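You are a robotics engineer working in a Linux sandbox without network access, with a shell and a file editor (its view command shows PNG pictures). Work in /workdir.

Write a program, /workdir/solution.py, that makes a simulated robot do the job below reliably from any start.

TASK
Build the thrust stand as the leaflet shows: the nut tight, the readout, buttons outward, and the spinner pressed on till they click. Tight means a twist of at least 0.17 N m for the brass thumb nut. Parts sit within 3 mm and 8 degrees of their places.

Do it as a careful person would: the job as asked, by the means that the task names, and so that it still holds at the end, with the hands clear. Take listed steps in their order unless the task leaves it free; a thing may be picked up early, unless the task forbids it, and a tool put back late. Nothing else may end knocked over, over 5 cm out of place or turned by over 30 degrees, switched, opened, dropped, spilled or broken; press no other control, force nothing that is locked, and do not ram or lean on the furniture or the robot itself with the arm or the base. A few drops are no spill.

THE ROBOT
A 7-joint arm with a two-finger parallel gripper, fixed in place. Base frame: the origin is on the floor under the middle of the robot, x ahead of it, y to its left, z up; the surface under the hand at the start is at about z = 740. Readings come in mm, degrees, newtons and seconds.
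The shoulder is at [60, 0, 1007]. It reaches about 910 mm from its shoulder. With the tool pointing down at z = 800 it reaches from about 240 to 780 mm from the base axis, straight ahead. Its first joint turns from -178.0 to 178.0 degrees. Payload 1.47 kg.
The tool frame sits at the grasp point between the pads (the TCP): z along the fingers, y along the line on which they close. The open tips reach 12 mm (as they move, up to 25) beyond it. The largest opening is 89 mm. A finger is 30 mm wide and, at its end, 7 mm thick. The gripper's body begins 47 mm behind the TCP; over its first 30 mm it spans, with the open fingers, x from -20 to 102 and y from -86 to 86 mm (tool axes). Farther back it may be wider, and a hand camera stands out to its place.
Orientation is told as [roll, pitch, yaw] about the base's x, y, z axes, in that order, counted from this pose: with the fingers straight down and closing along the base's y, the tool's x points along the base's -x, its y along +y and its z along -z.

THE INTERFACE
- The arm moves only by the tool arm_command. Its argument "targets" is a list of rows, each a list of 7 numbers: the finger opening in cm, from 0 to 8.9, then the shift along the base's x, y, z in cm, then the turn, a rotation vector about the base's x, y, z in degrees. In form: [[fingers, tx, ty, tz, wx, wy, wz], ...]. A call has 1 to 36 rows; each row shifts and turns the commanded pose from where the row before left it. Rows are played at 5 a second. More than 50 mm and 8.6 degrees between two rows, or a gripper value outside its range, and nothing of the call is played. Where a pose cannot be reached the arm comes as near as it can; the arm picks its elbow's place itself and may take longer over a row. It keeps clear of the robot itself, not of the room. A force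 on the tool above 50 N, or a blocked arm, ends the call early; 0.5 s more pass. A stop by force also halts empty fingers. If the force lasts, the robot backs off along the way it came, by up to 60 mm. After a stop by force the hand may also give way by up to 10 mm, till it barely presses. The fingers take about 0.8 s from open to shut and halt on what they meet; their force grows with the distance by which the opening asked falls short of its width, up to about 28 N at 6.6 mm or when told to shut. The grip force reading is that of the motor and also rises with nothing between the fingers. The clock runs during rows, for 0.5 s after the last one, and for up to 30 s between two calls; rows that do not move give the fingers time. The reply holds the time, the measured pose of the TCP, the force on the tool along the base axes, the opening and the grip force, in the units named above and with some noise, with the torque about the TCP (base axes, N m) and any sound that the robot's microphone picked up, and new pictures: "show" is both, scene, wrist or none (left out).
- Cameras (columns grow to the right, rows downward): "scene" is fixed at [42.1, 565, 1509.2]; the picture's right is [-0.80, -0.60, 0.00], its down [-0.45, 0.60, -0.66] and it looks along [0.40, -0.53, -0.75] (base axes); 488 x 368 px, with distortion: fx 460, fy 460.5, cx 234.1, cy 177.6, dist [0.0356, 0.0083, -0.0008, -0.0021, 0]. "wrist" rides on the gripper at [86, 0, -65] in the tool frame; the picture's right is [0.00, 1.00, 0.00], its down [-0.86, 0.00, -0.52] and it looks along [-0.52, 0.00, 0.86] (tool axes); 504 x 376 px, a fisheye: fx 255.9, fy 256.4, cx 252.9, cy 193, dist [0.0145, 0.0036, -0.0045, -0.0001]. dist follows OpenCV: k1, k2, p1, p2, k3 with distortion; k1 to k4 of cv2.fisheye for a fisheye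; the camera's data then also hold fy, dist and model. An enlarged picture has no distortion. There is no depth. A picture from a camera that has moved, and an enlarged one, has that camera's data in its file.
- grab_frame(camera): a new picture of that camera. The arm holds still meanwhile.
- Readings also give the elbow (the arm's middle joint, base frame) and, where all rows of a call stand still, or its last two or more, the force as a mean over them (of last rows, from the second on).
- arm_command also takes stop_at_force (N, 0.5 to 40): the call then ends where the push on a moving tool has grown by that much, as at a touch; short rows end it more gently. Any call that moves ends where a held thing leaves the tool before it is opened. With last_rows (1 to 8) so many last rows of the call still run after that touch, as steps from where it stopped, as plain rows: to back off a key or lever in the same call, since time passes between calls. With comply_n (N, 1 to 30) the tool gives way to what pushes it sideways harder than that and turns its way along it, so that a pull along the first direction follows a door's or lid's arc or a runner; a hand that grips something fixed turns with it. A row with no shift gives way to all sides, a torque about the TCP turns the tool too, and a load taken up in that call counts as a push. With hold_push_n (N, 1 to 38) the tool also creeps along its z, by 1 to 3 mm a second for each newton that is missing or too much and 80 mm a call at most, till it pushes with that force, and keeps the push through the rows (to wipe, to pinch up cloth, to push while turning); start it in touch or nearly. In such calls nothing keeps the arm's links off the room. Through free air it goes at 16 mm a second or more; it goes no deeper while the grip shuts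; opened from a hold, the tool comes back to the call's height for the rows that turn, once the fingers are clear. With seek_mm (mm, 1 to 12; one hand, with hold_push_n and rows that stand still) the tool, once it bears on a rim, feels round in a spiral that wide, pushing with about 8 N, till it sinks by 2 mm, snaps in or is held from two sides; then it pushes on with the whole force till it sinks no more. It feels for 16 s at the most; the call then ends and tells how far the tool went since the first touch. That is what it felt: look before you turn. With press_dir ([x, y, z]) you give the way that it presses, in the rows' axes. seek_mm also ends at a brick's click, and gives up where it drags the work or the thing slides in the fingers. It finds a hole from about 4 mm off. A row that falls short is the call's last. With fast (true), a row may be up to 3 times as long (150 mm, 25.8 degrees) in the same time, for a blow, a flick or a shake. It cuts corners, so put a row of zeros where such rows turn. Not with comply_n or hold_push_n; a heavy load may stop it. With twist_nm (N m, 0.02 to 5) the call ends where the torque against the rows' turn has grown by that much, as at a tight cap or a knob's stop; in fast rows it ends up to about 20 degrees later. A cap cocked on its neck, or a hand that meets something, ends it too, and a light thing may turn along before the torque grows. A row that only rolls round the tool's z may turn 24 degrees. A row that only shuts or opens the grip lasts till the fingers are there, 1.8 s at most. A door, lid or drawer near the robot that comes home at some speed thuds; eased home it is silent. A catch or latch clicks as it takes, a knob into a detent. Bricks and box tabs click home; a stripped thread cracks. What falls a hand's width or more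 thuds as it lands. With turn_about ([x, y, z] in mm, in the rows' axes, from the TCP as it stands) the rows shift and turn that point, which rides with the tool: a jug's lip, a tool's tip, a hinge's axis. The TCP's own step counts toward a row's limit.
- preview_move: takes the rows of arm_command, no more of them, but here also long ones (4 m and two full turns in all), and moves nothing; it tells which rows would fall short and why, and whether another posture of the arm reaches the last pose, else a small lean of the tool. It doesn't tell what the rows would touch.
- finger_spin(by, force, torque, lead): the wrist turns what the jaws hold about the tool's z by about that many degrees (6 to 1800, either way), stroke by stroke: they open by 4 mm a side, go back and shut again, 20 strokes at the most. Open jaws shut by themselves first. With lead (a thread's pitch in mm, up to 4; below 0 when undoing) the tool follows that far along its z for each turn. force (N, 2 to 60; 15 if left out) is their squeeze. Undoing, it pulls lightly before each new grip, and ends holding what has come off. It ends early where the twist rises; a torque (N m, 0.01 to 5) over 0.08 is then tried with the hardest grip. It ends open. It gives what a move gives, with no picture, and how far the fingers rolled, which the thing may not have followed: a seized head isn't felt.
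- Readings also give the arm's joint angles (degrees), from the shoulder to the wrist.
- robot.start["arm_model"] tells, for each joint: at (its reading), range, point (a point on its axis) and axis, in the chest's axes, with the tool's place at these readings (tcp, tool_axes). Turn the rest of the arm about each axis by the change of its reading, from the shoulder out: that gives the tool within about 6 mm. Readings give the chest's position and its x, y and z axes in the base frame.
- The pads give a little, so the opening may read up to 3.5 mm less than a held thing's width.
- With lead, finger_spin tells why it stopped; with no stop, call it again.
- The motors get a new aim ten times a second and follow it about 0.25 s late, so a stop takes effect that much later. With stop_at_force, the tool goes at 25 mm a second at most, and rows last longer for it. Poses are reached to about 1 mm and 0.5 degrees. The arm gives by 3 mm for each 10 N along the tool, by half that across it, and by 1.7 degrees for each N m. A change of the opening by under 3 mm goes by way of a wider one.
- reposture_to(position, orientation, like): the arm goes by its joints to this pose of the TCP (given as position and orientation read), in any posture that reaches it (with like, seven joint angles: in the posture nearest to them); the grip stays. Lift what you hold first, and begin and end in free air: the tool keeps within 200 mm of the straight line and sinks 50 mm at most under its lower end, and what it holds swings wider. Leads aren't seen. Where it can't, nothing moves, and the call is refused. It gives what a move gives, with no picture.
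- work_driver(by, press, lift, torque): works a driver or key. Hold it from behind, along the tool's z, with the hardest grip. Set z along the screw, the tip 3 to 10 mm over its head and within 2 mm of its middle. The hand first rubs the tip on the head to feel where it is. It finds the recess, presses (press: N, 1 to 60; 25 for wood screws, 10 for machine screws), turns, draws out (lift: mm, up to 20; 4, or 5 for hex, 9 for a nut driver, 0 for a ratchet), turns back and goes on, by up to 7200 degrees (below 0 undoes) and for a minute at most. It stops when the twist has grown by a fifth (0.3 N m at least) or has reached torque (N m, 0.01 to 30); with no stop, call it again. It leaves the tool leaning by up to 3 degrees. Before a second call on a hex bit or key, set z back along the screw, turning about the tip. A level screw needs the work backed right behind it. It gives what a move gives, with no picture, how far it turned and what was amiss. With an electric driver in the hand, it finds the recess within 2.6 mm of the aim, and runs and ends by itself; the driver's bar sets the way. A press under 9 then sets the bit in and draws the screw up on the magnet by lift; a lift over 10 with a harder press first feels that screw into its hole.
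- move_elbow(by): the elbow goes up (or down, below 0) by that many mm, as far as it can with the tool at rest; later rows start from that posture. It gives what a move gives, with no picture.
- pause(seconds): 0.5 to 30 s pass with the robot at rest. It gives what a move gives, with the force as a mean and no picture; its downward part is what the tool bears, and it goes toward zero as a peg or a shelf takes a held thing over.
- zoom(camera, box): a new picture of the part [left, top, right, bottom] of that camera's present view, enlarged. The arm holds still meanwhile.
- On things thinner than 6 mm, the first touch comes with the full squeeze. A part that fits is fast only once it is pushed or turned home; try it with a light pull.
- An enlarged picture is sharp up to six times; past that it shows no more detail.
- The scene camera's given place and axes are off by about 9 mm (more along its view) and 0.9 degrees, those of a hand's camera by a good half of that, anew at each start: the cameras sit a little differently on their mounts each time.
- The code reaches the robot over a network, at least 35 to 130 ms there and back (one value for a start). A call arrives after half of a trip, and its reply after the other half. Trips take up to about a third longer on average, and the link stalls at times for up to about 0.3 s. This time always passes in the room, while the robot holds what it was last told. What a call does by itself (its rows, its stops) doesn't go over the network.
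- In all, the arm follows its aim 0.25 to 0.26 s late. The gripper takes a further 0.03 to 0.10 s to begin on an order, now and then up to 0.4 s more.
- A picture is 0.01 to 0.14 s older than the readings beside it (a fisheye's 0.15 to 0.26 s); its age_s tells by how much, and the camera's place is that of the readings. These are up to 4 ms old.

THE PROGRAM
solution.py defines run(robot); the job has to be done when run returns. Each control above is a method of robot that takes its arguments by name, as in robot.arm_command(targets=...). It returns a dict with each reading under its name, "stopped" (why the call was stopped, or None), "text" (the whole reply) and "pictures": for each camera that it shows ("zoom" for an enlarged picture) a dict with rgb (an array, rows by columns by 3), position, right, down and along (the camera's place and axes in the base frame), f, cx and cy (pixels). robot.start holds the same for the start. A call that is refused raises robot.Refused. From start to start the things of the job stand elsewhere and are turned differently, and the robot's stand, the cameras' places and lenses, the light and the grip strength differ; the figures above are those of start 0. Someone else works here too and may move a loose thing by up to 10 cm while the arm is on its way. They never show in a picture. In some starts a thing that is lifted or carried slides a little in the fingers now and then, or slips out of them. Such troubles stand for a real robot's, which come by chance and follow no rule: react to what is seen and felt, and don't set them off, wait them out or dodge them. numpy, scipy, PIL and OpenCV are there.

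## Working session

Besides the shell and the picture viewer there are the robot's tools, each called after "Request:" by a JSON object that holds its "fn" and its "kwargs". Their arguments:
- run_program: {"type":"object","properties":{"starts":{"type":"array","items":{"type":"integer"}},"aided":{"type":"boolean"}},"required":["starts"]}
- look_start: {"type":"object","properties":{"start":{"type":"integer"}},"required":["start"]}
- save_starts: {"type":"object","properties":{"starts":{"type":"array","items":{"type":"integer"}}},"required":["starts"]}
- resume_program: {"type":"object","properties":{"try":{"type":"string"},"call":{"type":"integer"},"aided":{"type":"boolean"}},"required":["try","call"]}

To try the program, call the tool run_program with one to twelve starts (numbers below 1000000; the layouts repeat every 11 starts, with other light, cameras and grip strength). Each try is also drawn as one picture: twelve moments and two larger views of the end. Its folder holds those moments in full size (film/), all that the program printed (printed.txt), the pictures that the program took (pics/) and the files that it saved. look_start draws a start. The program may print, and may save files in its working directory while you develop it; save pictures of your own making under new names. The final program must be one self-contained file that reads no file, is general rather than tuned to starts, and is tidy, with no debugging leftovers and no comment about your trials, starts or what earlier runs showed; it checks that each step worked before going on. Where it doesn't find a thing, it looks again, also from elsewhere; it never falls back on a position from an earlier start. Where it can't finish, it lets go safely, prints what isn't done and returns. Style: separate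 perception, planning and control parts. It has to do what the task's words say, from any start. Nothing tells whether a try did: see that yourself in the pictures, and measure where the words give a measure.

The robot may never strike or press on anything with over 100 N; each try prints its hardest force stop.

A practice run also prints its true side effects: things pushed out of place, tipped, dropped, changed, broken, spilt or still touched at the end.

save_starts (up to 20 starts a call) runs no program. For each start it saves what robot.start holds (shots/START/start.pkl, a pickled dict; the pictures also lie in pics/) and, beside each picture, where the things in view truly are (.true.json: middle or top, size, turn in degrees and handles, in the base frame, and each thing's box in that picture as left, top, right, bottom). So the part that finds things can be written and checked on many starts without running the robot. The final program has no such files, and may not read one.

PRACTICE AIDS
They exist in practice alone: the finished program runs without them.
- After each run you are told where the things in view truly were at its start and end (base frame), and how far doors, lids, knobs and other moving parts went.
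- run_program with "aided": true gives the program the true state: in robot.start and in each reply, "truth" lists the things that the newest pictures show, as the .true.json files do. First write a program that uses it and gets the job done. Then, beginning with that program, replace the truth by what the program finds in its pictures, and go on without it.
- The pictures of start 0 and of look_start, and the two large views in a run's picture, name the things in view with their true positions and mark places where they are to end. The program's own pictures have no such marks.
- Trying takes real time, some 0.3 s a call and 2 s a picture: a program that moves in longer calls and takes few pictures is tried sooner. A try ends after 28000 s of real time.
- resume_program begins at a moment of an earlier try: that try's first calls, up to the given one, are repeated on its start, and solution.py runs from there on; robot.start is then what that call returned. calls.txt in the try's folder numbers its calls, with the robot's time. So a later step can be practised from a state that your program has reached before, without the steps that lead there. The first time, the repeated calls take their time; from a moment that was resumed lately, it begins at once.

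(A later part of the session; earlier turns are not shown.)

```bash
cd /workdir && wc -l src/*.py && cat src/a_head.py src/b_shape.py src/c_kit.py
```

```text
    88 src/a_head.py
   163 src/b_shape.py
   268 src/c_kit.py
   674 src/d_see.py
   431 src/e_plan.py
   655 src/f_act.py
  2279 total
"""Builds the thrust stand of the leaflet with one arm and its wrist camera.

The file has four parts: models (the shapes of the kit, the room and the hand), perception (fits those
shapes to pictures), planning (grips, set-downs and clear ways) and control (motions, fitting, checks).
Lengths are in mm, angles in degrees and forces in N; a pose is a 4 x 4 matrix in the base frame.
"""
from collections import Counter
from contextlib import suppress
from dataclasses import dataclass, field
from functools import cache
from itertools import islice, product

import cv2
import numpy as np
from scipy.spatial import cKDTree
from scipy.spatial.transform import Rotation

# ======================================================================================================
# Geometry
# ======================================================================================================

X, Y, Z = np.eye(3)
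TOOL_DOWN = np.diag([-1.0, 1.0, -1.0])


def unit(v):
    v = np.asarray(v, float)
    return v / (np.linalg.norm(v, axis=-1, keepdims=True) + 1e-12)


def turn(vector):
    """The rotation matrix of a rotation vector in degrees."""
    return Rotation.from_rotvec(np.radians(vector)).as_matrix()


def turn_of(matrix):
    """The rotation vector, in degrees, of a rotation matrix."""
    return Rotation.from_matrix(matrix).as_rotvec(degrees=True)


def pose(rotation=np.eye(3), origin=(0, 0, 0)):
    result = np.eye(4)
    result[:3, :3], result[:3, 3] = rotation, origin
    return result


def inverse(frame):
    return pose(frame[:3, :3].T, -frame[:3, :3].T @ frame[:3, 3])


def apply(frame, points):
    return np.asarray(points, float) @ frame[:3, :3].T + frame[:3, 3]


def shifted(frame, offset):
    return pose(frame[:3, :3], frame[:3, 3] + offset)


def nudged(frame, step, pivot=(0, 0, 0)):
    """The frame after a shift step[:3] and a turn step[3:] about a pivot, all in its own axes."""
    rotation = turn(step[3:])
    return frame @ pose(rotation, step[:3] + pivot - rotation @ pivot)


def angle_between(a, b):
    return float(np.degrees(np.arccos(np.clip(unit(a) @ unit(b), -1, 1))))


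def aligning(a, b):
    """The smallest rotation that takes direction a to direction b."""
    axis = np.cross(a, b)
    if np.linalg.norm(axis) < 1e-9:
        axis = np.cross(a, X if abs(unit(a)[0]) < 0.9 else Y)
    return turn(unit(axis) * angle_between(a, b))


def heading(vector):
    return float(np.degrees(np.arctan2(vector[1], vector[0])))


def wrapped(angle):
    return (angle + 180.0) % 360.0 - 180.0


def facing(angle):
    return np.array([np.cos(np.radians(angle)), np.sin(np.radians(angle)), 0.0])


# ======================================================================================================
# Models
# ======================================================================================================

COLOURS = ("yellow", "orange", "red", "green", "blue", "black", "light")


def rectangle(x, y, length, width):
    return np.array([x, y]) + np.array([[1, -1], [1, 1], [-1, 1], [-1, -1]]) * [length / 2, width / 2]


def circle(x, y, radius, count=16):
    angles = np.arange(count) * 2 * np.pi / count
    return np.array([x, y]) + radius * np.c_[np.cos(angles), np.sin(angles)]


def lifted(outline, z):
    return np.c_[outline, np.full(len(outline), z)]


def box_planes(middle, size):
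    """A box as rows (normal, offset) of the planes that bound it."""
    return np.array([np.r_[side * axis, side * axis @ middle + axis @ size / 2]
                     for axis in (X, Y, Z) for side in (1, -1)])


class Shape:
    """A rigid thing as convex solids, with samples of its edges, curved faces and colours.

    Solids hide what is behind them; bulk only keeps the hand away.
    """

    def __init__(self, spacing):
        self.spacing = spacing
        self.solids, self.bulk, self.edges, self.curved, self.patches = [], [], [], [], []

    def _spread(self, a, b, spacing):
        count = max(1, int(round(np.linalg.norm(b - a) / spacing)))
        return a + (b - a) * ((np.arange(count) + 0.5) / count)[:, None]

    def edge(self, a, b, normal, other_normal):
        a, b = np.asarray(a, float), np.asarray(b, float)
        for point in self._spread(a, b, self.spacing):
            self.edges.append(np.r_[point, unit(b - a), normal, other_normal])

    def mark(self, outline, normal, colour=None):
        """A closed outline drawn on a flat face."""
        normal = unit(normal)
        for a, b in zip(outline, np.roll(outline, -1, 0)):
            self.edge(a, b, normal, normal)
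        if colour:
            middle = outline.mean(0)
            spots = middle + 0.45 * (outline[::max(1, len(outline) // 4)] - middle)
            self.paint(spots, normal, colour)

    def paint(self, points, normal, colour):
        for point in np.atleast_2d(points):
            self.patches.append(np.r_[point, normal, COLOURS.index(colour)])

    def box(self, x, y, length, width, low, high, colour=None, corner=0.0):
        """An upright box whose upright edges are rounded by corner."""
        corners = rectangle(x, y, length - 2 * corner, width - 2 * corner)
        normals = [X, Y, -X, -Y]
        for index, normal in enumerate(normals):
            ends = [np.r_[corners[(index + k) % 4], 0] + corner * normal for k in (0, 1)]
            self.edge(ends[0] + low * Z, ends[1] + low * Z, normal, -Z)
            self.edge(ends[0] + high * Z, ends[1] + high * Z, normal, Z)
            pivot = np.r_[corners[(index + 1) % 4], 0]
            if corner < 1.5:
                following = normals[(index + 1) % 4]
                at = pivot + 0.8 * corner * (normal + following)
                self.edge(at + low * Z, at + high * Z, normal, following)
            else:
                for angle in np.arange(3, 90, 6) + 90 * index:
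                    self._curved_line(pivot + corner * facing(angle) + low * Z, (high - low) * Z, facing(angle))
            if colour:
                for along, up in product((0.15, 0.85), (0.3, 0.7)):
                    spot = ends[0] + along * (ends[1] - ends[0]) + (low + up * (high - low)) * Z
                    self.paint(spot, normal, colour)
        planes = list(box_planes((x, y, (low + high) / 2), (length, width, high - low)))
        for index in range(4 if corner >= 1.5 else 0):
            normal = facing(45 + 90 * index)
            planes.append(np.r_[normal, normal[:2] @ corners[(index + 1) % 4] + corner])
        self.solids.append(np.array(planes))

    def _curved_line(self, start, run, normal):
        for point in self._spread(start, start + run, self.spacing):
            self.curved.append(np.r_[point, normal])

    def lathe(self, x, y, profile, colour=None, rims=(0, -1)):
        """A convex solid of revolution; profile lists (radius, height) upward, rims its visible rings."""
        axis = np.array([x, y, 0.0])
        profile = np.array(profile, float)
        steps = np.diff(profile, axis=0)
        slopes = unit(np.c_[steps[:, 1], -steps[:, 0]])
        planes = [np.r_[Z, profile[-1, 1]], np.r_[-Z, -profile[0, 1]]]
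        for (radius, z), step, slope in zip(profile, steps, slopes):
            for angle in range(0, 360, 6):
                out = facing(angle)
                start, normal = axis + radius * out + z * Z, slope[0] * out + slope[1] * Z
                run = step[0] * out + step[1] * Z
                self._curved_line(start, run, normal)
                if angle % 30 == 0:
                    planes.append(np.r_[normal, normal @ start])
                    if colour and np.linalg.norm(step) > 3:
                        self.paint(start + run / 2, normal, colour)
        self.solids.append(np.array(planes))
        beside = np.r_[[[0, -1]], slopes, [[0, 1]]]
        for index in np.array(rims, int) % len(profile):
            radius, z = profile[index]
            count = max(8, int(round(2 * np.pi * radius / self.spacing)))
            for angle in np.arange(count) * 360 / count:
                out = facing(angle)
                normals = [n[0] * out + n[1] * Z for n in beside[index:index + 2]]
                self.edges.append(np.r_[axis + radius * out + z * Z, facing(angle + 90), normals[0], normals[1]])

    def done(self):
        self.edges = np.array(self.edges).reshape(-1, 12)
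        self.curved = np.array(self.curved).reshape(-1, 6)
        self.patches = np.array(self.patches).reshape(-1, 7)
        self.points = np.r_[self.edges[:, :3], self.curved[::5, :3]]
        self.low, self.high = self.points.min(0), self.points.max(0)
        self.middle = (self.low + self.high) / 2
        self.radius = float(np.linalg.norm(self.points - self.middle, axis=1).max())
        self.planes = np.concatenate(self.solids + self.bulk)
        self.firsts = np.cumsum([0] + [len(planes) for planes in self.solids + self.bulk])[:-1]
        return self

    def distance(self, points):
        """A lower bound on the distance of points, in the shape's frame, from the shape."""
        return np.maximum.reduceat(self.planes[:, :3] @ np.transpose(points) - self.planes[:, 3:], self.firsts).min(0)

    def hides(self, eye, points):
        """Which points lie behind the shape as seen from eye, all in the shape's frame."""
        room = self.planes[:, 3] - 0.3 - self.planes[:, :3] @ eye
        rate = self.planes[:, :3] @ (points - eye).T + 1e-9
        reach = room[:, None] / rate
        enter = np.maximum.reduceat(np.where(rate < 0, reach, 0), self.firsts)
        leave = np.minimum.reduceat(np.where(rate > 0, reach, 1), self.firsts)
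        return (np.maximum(enter, 0) < np.minimum(leave, 1))[:len(self.solids)].any(0)

    def outline(self, eye, samples=None):
        """Points and directions of the edges and silhouettes that show from eye; samples thins them out."""
        edges, curved = self.edges, self.curved
        sight = unit(eye - edges[:, :3])
        edges = edges[np.maximum((sight * edges[:, 6:9]).sum(1), (sight * edges[:, 9:12]).sum(1)) > 0.1]
        sight = unit(eye - curved[:, :3])
        rim = np.abs((sight * curved[:, 3:6]).sum(1)) < 0.055
        points = np.r_[edges[:, :3], curved[rim, :3]]
        tangents = np.r_[edges[:, 3:6], unit(np.cross(curved[rim, 3:6], sight[rim]))]
        if samples and len(points) > samples:
            chosen = np.linspace(0, len(points) - 1, samples).astype(int)
            points, tangents = points[chosen], tangents[chosen]
        shown = ~self.hides(eye, points)
        return points[shown], tangents[shown]

    def colours(self, eye):
        """Points and colour numbers of the patches that show from eye."""
        patches = self.patches[(unit(eye - self.patches[:, :3]) * self.patches[:, 3:6]).sum(1) > 0.3]
        patches = patches[~self.hides(eye, patches[:, :3])]
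        return patches[:, :3], patches[:, 6].astype(int)


TABLE_HEIGHT = 740.0
BASE_THICKNESS = 15.2
BOARD_THICKNESS = 8.0
BOARD_SIZE = (520.0, 280.0)
LEAFLET_LEAN = 28.0
CLUTTER_HEIGHT = 50.0


def base_shape():
    shape = Shape(2.5)
    shape.box(0, 0, 169.0, 119.1, 0, 15.2, corner=3)
    shape.edges, shape.curved = [edge for edge in shape.edges if edge[2] > 1], []
    shape.paint([(x, y, 15.2) for x, y in product((-72, 50, 72), (-20, 10, 45))], Z, "blue")
    shape.box(-20, -34, 60.2, 38.1, 15.2, 17.1)
    shape.paint([(x, y, 17.1) for x, y in product((-44, -20, 4), (-46, -22))], Z, "black")
    shape.box(-32, 22, 39.7, 25.7, 15.2, 27.8, corner=1)
    shape.edges = [edge for edge in shape.edges if edge[11] >= 0]
    shape.paint([(x, y, 27.8) for x, y in product((-47, -30), (14, 30))], Z, "light")
    for x in (-38, -2):
        shape.lathe(x, -34, [(2, 17.1), (2, 25.5), (1.25, 26.8)], rims=(-1,))
    shape.curved = []
    shape.lathe(-40, 22, [(3, 27.8), (3, 60), (2.1, 61)])
    shape.lathe(-21, 22, [(2, 27.8), (2, 35), (1.2, 36.3)], rims=(-1,))
    shape.lathe(24, 22, [(4.4, 23), (4, 27.1)], rims=(-1,))
    return shape.done()


def readout_shape():
    shape = Shape(1.5)
    shape.box(0, 0, 60.1, 38.1, 0, 20, "yellow", corner=3)
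    shape.mark(lifted(rectangle(0, 5, 48, 18), 20.3), Z)
    shape.paint([(-18, 5, 20.3), (-10, 9, 20.3), (-10, 1, 20.3)], Z, "light")
    shape.paint([(x, y, 20) for x, y in product((-26.5, 0, 26.5), (-14, 16.5))], Z, "yellow")
    shape.paint([(x, y, 0) for x, y in product((-25, -10, 10, 25), (-11, 5, 11))], -Z, "yellow")
    shape.mark(lifted(circle(-14, -11, 3.9), 20.5), Z, "red")
    shape.mark(lifted(circle(14, -11, 3.9), 20.5), Z, "black")
    return shape.done()


def cell_shape():
    shape = Shape(1.5)
    shape.box(0, 0, 86, 22, 0, 20, corner=0.3)
    shape.box(32, 0, 10, 10, 20, 30.2)
    shape.mark(lifted(rectangle(7, 0, 21.6, 19), 20.8), Z, "light")
    for (x, radius), (z, normal) in product(((-32, 3.3), (-13, 2.35)), ((20, Z), (0, -Z))):
        shape.mark(lifted(circle(x, 0, radius, 12), z), normal)
    for side in (1, -1):
        for x in (1, 13):
            disc = circle(x, 10, 5.5)
            shape.mark(np.c_[disc[:, 0], np.full(len(disc), 11 * side), disc[:, 1]], side * Y, "black")
    return shape.done()


def nut_shape():
    shape = Shape(1.5)
    shape.lathe(0, 0, [(11.8, 4), (11.8, 14.3), (11.5, 15)], "yellow")
    shape.lathe(0, 0, [(7, 0), (7, 4)], rims=(0,))
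    for z, normal in ((15, Z), (0, -Z)):
        shape.mark(lifted(circle(0, 0, 3.2), z), normal)
    for z, normal in ((15, Z), (4, -Z)):
        shape.paint(lifted(circle(0, 0, 9, 8), z), normal, "yellow")
    return shape.done()


def post_shape():
    shape = Shape(1.5)
    shape.box(0, 0, 21.9, 21.9, 0, 60, "red", corner=0.5)
    shape.box(0, 0, 10, 10, 60, 69)
    shape.mark(lifted(rectangle(0, 0, 10.7, 10.7), 0), -Z)
    for z, normal in ((60, Z), (0, -Z)):
        shape.paint(lifted(rectangle(0, 0, 16, 16), z), normal, "red")
    return shape.done()


def motor_shape():
    shape = Shape(1.5)
    shape.box(0, 0, 30, 30, 0, 13.7, "black")
    shape.lathe(0, 0, [(14, 18), (14, 32), (14, 34.5), (12.9, 37.1)], rims=(1, -1))
    shape.lathe(0, 0, [(2.5, 37.1), (2.5, 54.8), (1.6, 56)], rims=(-1,))
    for angle in range(0, 360, 90):
        shape.mark(lifted(circle(*(9.6 * facing(angle + 45))[:2], 2.35, 10), 37.3), Z)
        shape.paint(9 * facing(angle) + 37.1 * Z, Z, "orange")
    for angle in range(0, 360, 30):
        shape.paint(14 * facing(angle) + 34 * Z, facing(angle), "orange")
    return shape.done()


def propeller_shape():
    shape = Shape(2.0)
    shape.lathe(0, 0, [(7.4, 0), (7.4, 10)], "green")
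    shape.mark(lifted(circle(0, 0, 2.75), 10), Z)
    chords = np.array([(7, 3.6), (15, 5.3), (25, 7.7), (35, 8.3), (45, 7.8), (55, 5.9), (63, 2.4)])
    for blade in (1, -1):
        for side in (1, -1):
            line = np.c_[blade * chords[:, 0], blade * side * chords[:, 1], 5.1 + 0.35 * side * chords[:, 1]]
            for a, b in zip(line, line[1:]):
                shape.edge(a, b, Z, -Z)
        shape.paint([(blade * x, 0, 5.1) for x in (18, 30, 42, 54)], Z, "green")
    shape.bulk += [box_planes((x, 0, 5.1), (45, 17, 6)) for x in (-41, 41)] + [box_planes((0, 0, 5.1), (40, 12, 5))]
    return shape.done()


def spinner_shape():
    shape = Shape(1.0)
    heights = np.linspace(0, 0.99, 12) ** 0.7
    dome = [(10 * np.sqrt(1 - h * h), 9 + 16 * h) for h in heights]
    shape.lathe(0, 0, [(9.8, 0), (10, 7.9)] + dome, "light", rims=(0, 1))
    shape.paint(lifted(circle(0, 0, 4, 4), 23.5), Z, "light")
    shape.mark(lifted(circle(0, 0, 2.7), 0), -Z)
    return shape.done()


def peg_shape():
    """The peg that holds the propeller ready, with its origin under the propeller's hub."""
    shape = Shape(2.0)
    shape.lathe(0, 0, [(4.5, -4), (4.5, 0)])
    shape.lathe(0, 0, [(2, 0), (2, 10)])
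    return shape.done()


def board_shape():
    """The work board, with its origin in the middle of its top."""
    shape = Shape(8.0)
    shape.box(0, 0, *BOARD_SIZE, -BOARD_THICKNESS, 0)
    return shape.done()


def leaflet_shape():
    """The leaning leaflet, with its origin on the table under the middle of its front edge."""
    shape = Shape(6.0)
    face = pose(turn(X * (90 - LEAFLET_LEAN)), (0, 0, 1))
    normal = face[:3, 2]
    shape.mark(apply(face, lifted(rectangle(0, 148.5, 420, 297), 0)), normal)
    shape.mark(apply(face, lifted(rectangle(0, 139, 400, 260), 0)), normal)
    shape.mark(apply(face, lifted(rectangle(100, 46, 98, 68), 0)), normal)
    lines = [(-200, 96, 200, 96), (-200, 183, 200, 183), (0, 9, 0, 269), (-100, 96, -100, 269), (100, 96, 100, 269)]
    for x0, y0, x1, y1 in lines:
        shape.edge(*apply(face, [(x0, y0, 0), (x1, y1, 0)]), normal, normal)
    shape.paint(apply(face, [(x, y, 0) for x, y in product((-180, -30, 25, 175), (30, 70))]), normal, "light")
    shape.paint(apply(face, [(x, y, 0) for x, y in product((58, 142), (18, 74))]), normal, "blue")
    planes = box_planes((0, 97, 132), (420, 194, 266))
    shape.solids.append(np.r_[planes, [np.r_[normal, normal @ face[:3, 3]]]])
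    return shape.done()


@dataclass(frozen=True, eq=False)
class Hold:
    """Two faces of a part that the pads can take.

    It has their normal, their distance, a spot between them, and how far past that the fingertips reach.
    """
    axis: np.ndarray
    width: float
    spot: tuple
    depth: float
    cost: float = 0.0


@dataclass(frozen=True, eq=False)
class Part:
    """A part of the kit. Its frame has the origin in the middle of its foot, and z up as fitted.

    Its seat is at place in the frame of parent, or of the base. It goes on from entry above that and slides
    down to snug above it; from there it is pressed or screwed home, as fixing says. turns is how many ways
    round it fits, 0 for any. rests are the directions that can be on top when it lies loose, and stands those
    on which it may be put down, from as high as fall where the fingers meet the ground first. core is the
    height of the middle of a body that looks alike upside down.
    """
    name: str
    shape: Shape
    colour: str
    parent: object
    place: tuple
    entry: float
    turns: int
    rests: tuple
    stands: tuple
    holds: tuple
    fixing: str = ""
    snug: float = 0.0
    fall: float = 0.0
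    core: float = None


def round_holds(width, spot, depth):
    return tuple(Hold(facing(angle), width, spot, depth) for angle in range(0, 180, 30))


BASE, PEG, BOARD, LEAFLET = base_shape(), peg_shape(), board_shape(), leaflet_shape()
READOUT = Part("readout", readout_shape(), "yellow", None, (-20, -34, 17.5), entry=9.5, turns=1,
               rests=(Z, Y, -Y, X, -X, -Z), stands=(Z, Y, -Y), fixing="click", snug=5.0, core=10.0,
               holds=(Hold(Y, 38, (0, 0, 11), 6), Hold(X, 60, (0, 0, 11), 6, 10), Hold(Z, 20, (0, 12, 10), 5, 20)))
CELL = Part("load cell", cell_shape(), "", None, (-8, 22, 28), entry=33, turns=1,
            rests=(Z, Y, -Y, -Z, X, -X), stands=(Z, Y, -Y, X, -X), core=10.0,
            holds=(Hold(Y, 22, (-24, 0, 11), 6), Hold(Y, 22, (-14, 0, 11), 6, 5), Hold(Y, 22, (0, 0, 11), 6, 10),
                   Hold(Y, 22, (20, 0, 11), 6, 25), Hold(X, 86, (0, 0, 10), 6, 30), Hold(Z, 20, (-24, 0, 10), 6, 20)))
NUT = Part("thumb nut", nut_shape(), "yellow", None, (-40, 22, 48), entry=13, turns=0,
           rests=(Z, -Z, X), stands=(Z, X), fixing="screw", snug=6.0, fall=15.0, core=9.5,
           holds=round_holds(24, (0, 0, 9), 5) + (Hold(Z, 15, (0, 0, 7.5), 6, 20),))
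POST = Part("motor post", post_shape(), "red", CELL, (32, 0, 20), entry=11, turns=4,
            rests=(Z, X), stands=(Z,), core=30.0,
            holds=tuple(Hold(axis, 22, (0, 0, z), 10, cost) for axis in (X, Y) for z, cost in ((45, 0), (28, 8))))
MOTOR = Part("motor", motor_shape(), "orange", POST, (0, 0, 60), entry=10, turns=4,
             rests=(Z, X), stands=(Z,),
             holds=tuple(Hold(axis, width, (0, 0, z), depth, cost) for axis in (X, Y)
                         for width, z, depth, cost in ((30, 8, 4.5, 0), (28, 27, 7, 12))))
PROPELLER = Part("propeller", propeller_shape(), "green", MOTOR, (0, 0, 37.7), entry=18.5, turns=2,
                 rests=(Z, Y, unit(Z + Y), unit(Z - Y)), stands=(Z,), holds=(Hold(Y, 14.8, (0, 0, 6), 4),))
SPINNER = Part("spinner", spinner_shape(), "white", MOTOR, (0, 0, 48.2), entry=8, turns=0,
               rests=(Z, unit(X - 0.25 * Z)), stands=(Z,), fixing="click", snug=1.0, fall=13.5,
               holds=round_holds(20, (0, 0, 7), 4.5))
STEPS = (READOUT, CELL, NUT, POST, MOTOR, PROPELLER, SPINNER)
BEARS_ON = {NUT: CELL, SPINNER: PROPELLER}
BLADE_GRIP, BLADE_WIDTH = 37.0, 16.5
SLIDING_FORCE = 9.0
CLICK_FORCE = 27.0
NUT_PITCH = 1.0
NUT_TORQUE = 0.26

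MAX_OPENING = 89.0
CAMERA_TILT = 31.15
CAMERA_IN_TOOL = pose(turn(-Y * CAMERA_TILT) @ turn(Z * 90), (86.3, 0, -64.45))


def tip_reach(opening):
    """How far the fingertips reach beyond the TCP; the fingers swing on links 55 mm long."""
    return 12 + np.sqrt(55 ** 2 - (opening / 2 - 9) ** 2) - 42.04


def finger_boxes(opening):
    """The fingers as (middle, size) boxes in the tool's frame."""
    tip = tip_reach(opening)
    sections = [(30, 0, 7, tip - 17, tip), (30, 0, 14, tip - 28, tip - 17), (38, 1, 24, tip - 48, tip - 28),
                (40, 4, 42, -47, tip - 48)]
    return [((0, side * (opening / 2 + (inner + outer) / 2), (back + front) / 2), (width, outer - inner, front - back))
            for width, inner, outer, back, front in sections for side in (1, -1)]


@cache
def fingers_shape(opening):
    """The fingers, a little enlarged, as something that hides what lies behind it."""
    shape = Shape(50.0)
    for (x, y, z), (length, width, height) in finger_boxes(opening):
        shape.box(x, y, length + 2, width + 2, z - height / 2 - 1, z + height / 2 + 1)
    return shape.done()


BODY_BOXES = [((0, 0, -74), (40, 172, 54)), ((0, 0, -114), (80, 120, 74)), ((83, 0, -74), (42, 40, 54)),
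              ((65, 0, -120), (60, 40, 60))]
LINK_RADIUS = 62.0


def box_surface(middle, size, spacing):
    lines = [np.linspace(-0.5, 0.5, 1 + int(np.ceil(length / spacing))) for length in size]
    points = np.array(list(product(*lines)))
    return middle + size * points[np.abs(points).max(1) == 0.5]


@cache
def hand_points(opening):
    """Points on the hand in the tool's frame, and the room that each of them needs."""
    fingers = finger_boxes(opening)
    groups = [(fingers[:4], 5, 0.0), (fingers[4:], 10, 2.0), (BODY_BOXES, 18, 4.0)]
    sets = [(box_surface(middle, np.array(size), spacing), room) for boxes, spacing, room in groups
            for middle, size in boxes]
    return np.concatenate([points for points, _ in sets]), np.concatenate([[room] * len(p) for p, room in sets])
```

```bash
cd /workdir && sed -n 1,420p src/e_plan.py
```

```text
# ======================================================================================================
# Planning
# ======================================================================================================

STANDOFF = 55.0
SHORT_STANDOFF = 35.0
LIFT = 45.0
RAKE_STROKE = 40.0
RAKE_GAP = 5.0
STRAIGHTEST_ELBOW = 45.0
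SIGHT = turn(-Y * (CAMERA_TILT - 6)) @ Z


class Chain:
    """The arm's joints and links, from the model that the robot gives."""

    def __init__(self, start):
        model = start["arm_model"]
        chest = pose(np.transpose(start["chest axes"]), start["chest position"])
        self.at, self.limits = np.array(model["at"]), np.array(model["range"])
        self.points, self.axes = apply(chest, model["point"]), unit(model["axis"]) @ chest[:3, :3].T
        self.tool = chest @ pose(np.transpose(model["tool_axes"]), model["tcp"])
        self.shoulder = self.points[0]
        stretched = np.where(np.arange(7) == 3, STRAIGHTEST_ELBOW, self.at)
        self.span = np.linalg.norm(self.forward(stretched)[1][5] - self.shoulder)
        wrist = apply(inverse(self.tool), self.points[5])
        self.wrist_back, self.wrist_aside = -wrist[2], np.linalg.norm(wrist[:2])

    def forward(self, angles):
        """The tool's pose, and a point and the direction of each joint's axis."""
        frame, points, axes = np.eye(4), [], []
        for point, axis, rotation in zip(self.points, self.axes, turn(self.axes * (angles - self.at)[:, None])):
            points.append(frame[:3, :3] @ point + frame[:3, 3])
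            axes.append(frame[:3, :3] @ axis)
            frame = turned_about(np.eye(4), points[-1], frame[:3, :3] @ rotation @ frame[:3, :3].T) @ frame
        return frame @ self.tool, np.array(points), np.array(axes)

    def azimuth(self, point):
        return heading(point - self.shoulder)

    def yaw_of(self, tool, last_joint=0.0):
        """The tool's turn about the vertical, counted on past a full turn as the last joint allows."""
        yaw = turn_of(aligning(tool[:3, 2], -Z) @ tool[:3, :3] @ TOOL_DOWN)[2]
        middle = self.azimuth(tool[:3, 3]) - 180 - last_joint
        return middle + wrapped(yaw - middle)

    def spans(self, tools):
        """Whether the arm is long enough for a pose, or for each of many."""
        axis = tools[..., :3, 2]
        offset = tools[..., :3, 3] - self.wrist_back * axis - self.shoulder
        aside = np.linalg.norm(np.cross(offset, axis), axis=-1) - self.wrist_aside
        return np.hypot((offset * axis).sum(-1), aside) < self.span

    def solve(self, tool, angles=None):
        """Joint angles that reach a pose with the elbow high and some room left at every joint, or None."""
        if not self.spans(tool):
            return None
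        if angles is None:
            azimuth = self.azimuth(tool[:3, 3])
            angles = np.array([azimuth, 15, 0, 100, 0, 50, azimuth - self.yaw_of(tool) - 180])
        for _ in range(30):
            frame, points, axes = self.forward(angles)
            error = np.r_[tool[:3, 3] - frame[:3, 3], 4 * turn_of(tool[:3, :3] @ frame[:3, :3].T)]
            if np.linalg.norm(error) < 1.5:
                inside = (angles > self.limits[:, 0] + 8) & (angles < self.limits[:, 1] - 8)
                easy = angles[3] > STRAIGHTEST_ELBOW and abs(angles[2]) < 30
                return angles if inside.all() and easy else None
            rates = np.r_[np.radians(np.cross(axes, frame[:3, 3] - points)).T, 4 * axes.T]
            reluctance = np.diag([0.02, 0.02, 1.0, 0.02, 0.05, 0.02, 0.02])
            step = np.linalg.solve(rates.T @ rates + reluctance, rates.T @ error - 0.03 * np.eye(7)[2] * angles[2])
            angles = angles + step / max(1, np.abs(step).max() / 25)
        return None

    def links(self, angles):
        """The middles of balls that cover the forearm and the wrist."""
        frame, points, _ = self.forward(angles)
        corners = [points[3], points[5], apply(frame, -245 * Z), apply(frame, -170 * Z)]
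        return np.concatenate([np.linspace(a, b, count) for a, b, count in zip(corners, corners[1:], (7, 2, 2))])

    def way(self, start, goal, fractions, last_joint=0.0):
        """Poses along the straight way from start to goal, turning the way round that the last joint can go."""
        ends = [np.r_[frame[:3, 3], turn_of(aligning(-Z, frame[:3, 2])), self.yaw_of(frame, joint)]
                for frame, joint in ((start, last_joint), (goal, 0.0))]
        if abs(wrapped(ends[1][6] - ends[0][6])) < 3 and abs(last_joint) > 120:
            ends[1][6] = ends[0][6] + wrapped(ends[1][6] - ends[0][6])
        states = ends[0] + np.outer(fractions, ends[1] - ends[0])
        return [pose(turn(state[3:6]) @ turn(Z * state[6]) @ TOOL_DOWN, state[:3]) for state in states]

    def effort(self, start, goal, last_joint=0.0):
        """How far, in mm, and by how many degrees the tool has to go from start to goal."""
        poses = self.way(start, goal, np.linspace(0, 1, 5), last_joint)
        degrees = sum(np.linalg.norm(turn_of(b[:3, :3] @ a[:3, :3].T)) for a, b in zip(poses, poses[1:]))
        return float(np.linalg.norm(goal[:3, 3] - start[:3, 3])), float(degrees)


@dataclass
class Load:
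    """A part in the fingers, with its pose in the tool's frame."""
    part: Part
    frame: np.ndarray
    width: float


@dataclass
class Move:
    """A way to take a part: the tool's pose in the part's frame, and where the part is to go."""
    grip: np.ndarray
    width: float
    opening: float
    goal: np.ndarray
    fits: bool


class Grips:
    """All the ways to hold a part: the tool's poses in its frame, with their widths and costs."""

    def __init__(self, part):
        tools, widths, costs = [], [], []
        for hold, side in product(part.holds, (1, -1)):
            y = side * hold.axis
            for z in turn(np.outer(np.arange(0, 360, 7.5), y)) @ (X if abs(y[2]) > 0.5 else -Z):
                x = np.cross(y, z)
                for aside, deeper in product((0, 6, -6, 10, -10), (0, 4, -1.5)):
                    origin = hold.spot - z * (tip_reach(hold.width) - hold.depth - deeper) - x * aside
                    tools.append(pose(np.c_[x, y, z], origin))
                    widths.append(hold.width)
                    costs.append(hold.cost + 0.2 * aside ** 2 + (6 if deeper else 0))
        self.part, self.tools, self.widths, self.costs = part, np.array(tools), np.array(widths), np.array(costs)

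    def tilts(self, up):
        """The tool's angles from the vertical when the part's direction up is on top."""
        return np.degrees(np.arccos(np.clip(-self.tools[:, :3, 2] @ up, -1, 1)))

    def over_ground(self, up):
        """How far the hand's lowest corners stay over a flat surface under the part."""
        heights = np.zeros(len(self.tools))
        for width in np.unique(self.widths):
            these = self.widths == width
            corners = np.concatenate([box_surface(middle, np.array(size), 1e3)
                                      for middle, size in finger_boxes(width) + BODY_BOXES])
            heights[these] = (up @ self.tools[these, :3, :3] @ corners.T).min(1) + self.tools[these, :3, 3] @ up
        return heights - (self.part.shape.points @ up).min()

    def takes(self, up):
        """Which grips can take the part from a flat surface."""
        return (self.tilts(up) < 68) & (self.over_ground(up) > 0.5)

    def leaves(self, up):
        """Which grips can leave the part on a flat surface."""
        return (self.tilts(up) < 68) & (self.over_ground(up) > 0.5 - self.part.fall)

    def turns_needed(self, up):
        """How many times the part has to be put down before it stands upright, 3 for more than twice."""
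        if up[2] > 0.9:
            return 0
        after = [stand for stand in self.part.stands if (self.takes(up) & self.leaves(stand)).any()]
        if any(stand[2] > 0.9 for stand in after):
            return 1
        return 2 if any((self.takes(stand) & self.leaves(Z)).any() for stand in after) else 3


grips_of = cache(Grips)


def drawn_back(tool, distance):
    return tool @ pose(origin=-Z * distance)


def times_tried(tools, tried):
    """How many of the poses tried are much like a tool pose, or like each of many."""
    return sum(np.abs(tools - other)[..., :3, :].max(-2) @ (3, 3, 3, 0.1) < 1.5 for other in tried)


class Planner:
    """Chooses poses and ways that the arm can reach without touching what the scene holds."""

    def __init__(self, chain, scene):
        self.chain, self.scene = chain, scene

    def _hand(self, tool, opening, load=None):
        points, radii = hand_points(round(opening))
        if load:
            held = apply(load.frame, load.part.shape.points[::3])
            points, radii = np.r_[points, held], np.r_[radii, np.zeros(len(held))]
        return apply(tool, points), radii

    def clearance(self, tools, opening, skip=None, load=None, least=-np.inf):
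        """The least room around the hand and the arm along poses; it stops counting once that is under least."""
        room = min(self.scene.clearance(*self._hand(tools[0], opening, load), skip), FAR)
        angles = None
        for index, tool in enumerate(tools):
            if index:
                room = min(room, self.scene.clearance(*self._hand(tool, opening, load), skip))
            if room < least:
                break
            angles = self.chain.solve(tool, angles)
            if angles is None:
                return -np.inf
            room = min(room, self.scene.clearance(self.chain.links(angles), LINK_RADIUS, skip))
        return room

    def raised(self, tool, opening, load, extra):
        """The pose over tool that keeps the headroom, drawn toward the arm as far as its reach needs."""
        lowest = self._hand(tool, opening, load)[0][:, 2].min()
        headroom = CARRY_HEADROOM if load else self.scene.headroom
        tool = shifted(tool, Z * max(0.0, self.scene.table + headroom + extra - lowest))
        inward = -facing(self.chain.azimuth(tool[:3, 3]))
        for pull in range(0, 200, 25):
            if self.chain.solve(shifted(tool, pull * inward)) is not None:
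                return shifted(tool, pull * inward)
        return tool

    def route(self, start, goal, opening, load, last_joint):
        """The corners of a clear way from start to goal, the lowest one found, or None.

        Where there is no room straight above, it leaves and arrives along the fingers.
        """
        skip = load.part if load else None
        need = min(8.0, *(self.scene.clearance(*self._hand(tool, opening, load), skip) - 1 for tool in (start, goal)))
        for backs, extra, inward in product(((0, 0), (70, 0), (0, 70), (70, 70)), (0, 40, 80, 130, 190), (False, True)):
            first, last = drawn_back(start, backs[0]), drawn_back(goal, backs[1])
            level = [self.raised(tool, opening, load, extra) for tool in (first, last)]
            if inward:
                middle = self.chain.way(*level, [0.5], last_joint)[0]
                middle[:2, 3] = (self.chain.shoulder + 430 * facing(self.chain.azimuth(middle[:3, 3])))[:2]
                level.insert(1, self.raised(middle, opening, load, extra))
            corners = [first, *level, last] + [goal] * (backs[1] > 0)
            legs = zip([start] + corners, corners, [last_joint] * 3 + [0.0] * 3)
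            needs = [need] * 2 + [14.0] * (len(level) - 1) + [need] * 2
            if all(self._leg_is_clear(*leg, opening, load, least) for leg, least in zip(legs, needs)):
                return corners
        return None

    def _leg_is_clear(self, start, goal, last_joint, opening, load, need):
        length, degrees = self.chain.effort(start, goal, last_joint)
        if length + degrees < 1:
            return True
        count = 2 + int(length / 25 + degrees / 12)
        tools = self.chain.way(start, goal, np.arange(1, count + 1) / count, last_joint)
        skip = load.part if load else None
        if abs(last_joint) > 140:
            awkward = [tool for tool in tools[:-1] if self.chain.solve(tool) is None]
            if any(self.scene.clearance(*self._hand(tool, opening, load), skip) < need for tool in awkward):
                return False
            tools = tools[len(awkward):]
        return self.clearance(tools, opening, skip, load, need) >= need

    def viewpoints(self, point, distance, cost_of, part=None):
        """Tool poses that show a point, or a part there; the cheapest by cost_of(tool, roll, pitch) first."""
        wanted, options = point + grid(10, 10), []
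        if part:
            wanted = apply(self.scene.places[part], part.shape.points[::len(part.shape.points) // 25])
        for roll, pitch, farther in product(range(20, 341, 20), (25, 12, 0, -12, -25), (0, 50, 110)):
            rotation = turn(Z * (self.chain.azimuth(point) - roll)) @ turn(Y * pitch) @ TOOL_DOWN
            tool = pose(rotation, point - rotation @ ((distance + farther) * SIGHT + CAMERA_IN_TOOL[:3, 3]))
            hidden = 1 - unhidden((tool @ CAMERA_IN_TOOL)[:3, 3], wanted, self.scene.things(part)).mean()
            if hidden < 0.7:
                options.append((-cost_of(tool, roll, pitch) - 2 * farther - 250 * hidden, tool))
        for _, tool in ranked(options):
            height = self._hand(tool, MAX_OPENING)[0][:, 2].min() - self.scene.table
            if height > self.scene.headroom - 10 and self.clearance([tool], MAX_OPENING, least=16) >= 16:
                yield tool

    def opening_for(self, part, grip, width, need):
        """The opening with which the hand gets to a grip, and lifts the part, with need to spare, or None."""
        tool, closed = self.scene.places[part] @ grip, round(width + 1)
        if (self.clearance([shifted(tool, Z * up) for up in (0, LIFT / 2, LIFT)], closed, part, least=need) < need
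                or part.shape.distance(apply(grip, hand_points(closed)[0])).min() < 0):
            return None
        approach = [drawn_back(tool, back) for back in (0, 15, 32, STANDOFF)]
        for opening in np.minimum(width + np.array([18, 13, 9, 6]), MAX_OPENING):
            if opening - width >= min(2 * need, MAX_OPENING - width):
                if self.clearance(approach, opening, part, least=need) >= need:
                    return float(opening)
        return None

    def can_leave(self, part, goal, grip, width, need):
        """Whether the hand can bring a part down to goal, open, and draw back."""
        tool = goal @ grip
        opening = min(width + 10, MAX_OPENING)
        back = [drawn_back(tool, distance) for distance in (0, 25, STANDOFF)]
        return all(self.clearance(tools, wide, part, least=need) >= need
                   for tools, wide in ((back, opening), ([tool, shifted(tool, Z * (LIFT + part.entry))], width)))

    def seat_for(self, part, grip, width, near, need=2.5):
        """The seat that the hand can serve with a grip with the least turn from the pose near, or None."""
        def cost(seat):
            yaw = self.chain.yaw_of(seat @ grip)
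            return abs(yaw - self.chain.yaw_of(near)) + 1.5 * abs(self.chain.azimuth(seat[:3, 3]) - yaw - 180)

        seats = sorted(self.scene.seats(part), key=cost)
        return next((seat for seat in seats if self.can_leave(part, seat, grip, width, need)), None)

    def free_spots(self, part, near):
        """Places on the board, in easy reach, with the most room around them."""
        spots = []
        for spot in apply(self.scene.board, grid(240, 20)):
            reach = np.linalg.norm((spot - self.chain.shoulder)[:2])
            if self.scene.off_board(spot) < -part.shape.radius and 300 < reach < 660:
                room = min(shape.distance(apply(inverse(frame), [spot + 10 * Z]))[0]
                           for shape, frame in self.scene.things(part))
                if room > part.shape.radius + 12:
                    spots.append((min(room, 100) - 0.1 * abs(reach - 540) - 0.05 * np.linalg.norm(spot - near), spot))
        chosen = []
        for _, spot in ranked(spots):
            if len(chosen) < 3 and all(np.linalg.norm(spot - other) > 80 for other in chosen):
                chosen.append(spot)
        return chosen

    def stand_for(self, part, up, grip, width, spots, need=2.5):
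        """A pose on one of spots, with the direction up on top, at which a grip can leave a part, or None.

        The grips that can set the part upright from there have to be in reach.
        """
        grips = grips_of(part)
        onward = grips.tools[grips.takes(up) & grips.leaves(Z)]
        for swing, spot in product((0, 30, -30, 60, -60, 90, -90, 135, -135, 180), spots):
            tool = resting(part.shape, up, 0, spot) @ grip
            leaning = angle_between(tool[:3, 2], -Z) > 5
            yaw = self.chain.azimuth(spot) + swing - heading(tool[:3, 2] if leaning else tool[:3, 0])
            short = spot[2] + 0.5 - self._hand(tool, width)[0][:, 2].min()
            goal = resting(part.shape, up, yaw, spot + Z * np.clip(short, 0, part.fall))
            is_in_reach = not len(onward) or self.chain.spans(goal @ onward).any()
            if is_in_reach and self.can_leave(part, goal, grip, width, need):
                return goal
        return None

    def next_move(self, part, failed, is_due=True):
        """The next move that brings a part nearer to its seat, or None; failed lists tool poses to avoid.

        A part that is not due, or cannot be taken from straight above, is put down where, and as, it can be.
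        It is fitted with a slanting hand only where that has not helped.
        """
        frame, grips = self.scene.places[part], grips_of(part)
        up, spots = frame[2, :3], self.free_spots(part, frame[:3, 3])
        costs = grips.costs + 0.01 * grips.tilts(up) ** 2
        costs += 60 * times_tried(frame @ grips.tools, failed)
        usable, slant = grips.takes(up) & self.chain.spans(frame @ grips.tools), grips.tilts(Z)
        turns = grips.turns_needed(rest_of(part, frame))
        stands = sorted(part.stands + (rest_of(part, frame),) * (turns > 0), key=grips.turns_needed)
        plans = [(None, usable & is_due & (slant < 1))]
        plans += [(stand, usable & grips.leaves(stand)) for stand in stands if grips.turns_needed(stand) <= turns]
        handy = any(np.linalg.norm((spot - self.scene.middle(part))[:2]) < 30 for spot in spots)
        rank = 1 + sum(grips.turns_needed(stand) < turns for stand in stands) if handy else len(plans)
        plans.insert(rank, (None, usable & is_due & (slant >= 1) & (slant < 95)))
        opening_of = cache(lambda index, need: self.opening_for(part, grips.tools[index], grips.widths[index], need))
        for (stand, allowed), need in product(plans, (5.0, 2.5)):
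            falls = 0 if stand is None else (-grips.over_ground(stand)).clip(0)
            order = np.argsort(costs + 0.01 * grips.tilts(Z if stand is None else stand) ** 2 + 5 * falls)
            for index in order[allowed[order]][:400 if need > 3 else None]:
                grip, width = grips.tools[index], grips.widths[index]
                if opening := opening_of(index, need):
                    goal = (self.seat_for(part, grip, width, frame @ grip) if stand is None
                            else self.stand_for(part, stand, grip, width, spots))
                    if goal is not None and self.can_carry(part, grip, width, goal):
                        return Move(grip, width, opening, goal, stand is None)
        return None

    def can_carry(self, part, grip, width, goal):
        """Whether there is a clear way for a part, once lifted, to over its goal."""
        start, end = shifted(self.scene.places[part], Z * LIFT) @ grip, shifted(goal, Z * (part.entry + 20)) @ grip
        return self.route(start, end, width, Load(part, inverse(grip), width), 0.0) is not None

    def ways_out(self, part):
        """The level directions in which a part can slide freely, those that give it the most room first."""
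        frame, shape = self.scene.places[part], part.shape
        points, middle = apply(frame, shape.points[::2]) + 1.5 * Z, self.scene.middle(part)
        lengthwise = frame[:3, np.argmax(shape.high - shape.low)]
        options = []
        for way in (facing(heading(lengthwise) + angle) for angle in range(0, 360, 15)):
            ahead = middle + np.outer((0, 1, 2.5), RAKE_STROKE * way)
            gain = sum(other.distance(apply(inverse(place), ahead)).clip(0, 70) @ (-2, 1, 1)
                       for other, place in self.scene.things(part))
            jam = min(0, *(self.scene.clearance(points + RAKE_STROKE * way * k / 3, skip=part) for k in (1, 2, 3)))
            if gain > 0 and jam > -4 and self.scene.off_board(ahead[1]) < max(10, self.scene.off_board(middle)):
                options.append((gain + 15 * jam, way))
        return [way for _, way in ranked(options)]

    def stances_behind(self, part, way, lean):
        """The tool poses of one lean with the shut fingertips just behind a part that is to be pushed one way."""
        frame, middle = self.scene.places[part], self.scene.middle(part)
        points = apply(frame, part.shape.points) - middle
        tips = np.concatenate([box_surface(at, np.array(size), 4) for at, size in finger_boxes(0)[:4]])
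        across, backs = np.cross(Z, way), np.outer(np.arange(0, part.shape.radius + 39, 3), way)
        rises = [rise for rise in (3, 8, BASE_THICKNESS + 1.3) if rise < np.ptp(points[:, 2]) - 3]
        asides = [0, 4, -4] + [side * aside for aside in np.arange(30, (points @ across).max(), 12) for side in (1, -1)]
        for toward, spin in product(range(0, 360, 30) if lean else [0], (0, 90, 180, 270)):
            yaw = heading(way) + toward
            rotation = turn(facing(yaw + 90) * lean) @ turn(Z * (yaw + spin)) @ TOOL_DOWN
            offsets = tips @ rotation.T
            over = middle + np.r_[-rotation[:2, 2] * tip_reach(0), points[:, 2].min() - offsets[:, 2].min()]
            if self.clearance([pose(rotation, over + 20 * Z)], 0, part, least=0) < 0:
                continue
            for rise, aside in product(rises, asides):
                origins = over + rise * Z + aside * across - backs
                gaps = part.shape.distance(apply(inverse(frame), (origins[:, None] + offsets).reshape(-1, 3)))
                gaps = gaps.reshape(len(origins), -1).min(1)
                if gaps.min() < -1 and gaps[-1] > RAKE_GAP:
                    yield pose(rotation, origins[np.flatnonzero(gaps <= RAKE_GAP)[-1] + 1])

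    def rake_for(self, part, failed):
        """The ends of a level stroke of the shut fingers that pushes a hemmed-in part into the open, or None."""
        ways, least, best = self.ways_out(part), 1.2, None
        for chosen, lean in product((ways[:6], ways[6:]), (0, 20, 35, 50)):
            for way, start in ((way, start) for way in chosen for start in self.stances_behind(part, way, lean)):
                stroke = [shifted(start, way * (RAKE_STROKE + RAKE_GAP) * share) for share in np.linspace(0, 1, 7)]
                room = self.clearance([drawn_back(start, SHORT_STANDOFF * k / 2) for k in (0, 1, 2)], 0, least=least)
                if room > least and not times_tried(start, failed):
                    tools = stroke + [drawn_back(stroke[-1], SHORT_STANDOFF)]
                    room = min(room, self.clearance(tools, 0, part, least=least))
                    least, best = (room, (start, stroke[-1])) if room > least else (least, best)
                    if least > 3:
                        return best
        return best

    def swing_for(self, near):
        """The poses by which fingers astride one blade turn the propeller into line, or None."""
        frame = self.scene.places[PROPELLER]
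        seat = self.scene.nearest_seat(PROPELLER, frame)
        twist = wrapped(heading(frame[:3, 0]) - heading(seat[:3, 0]))
```

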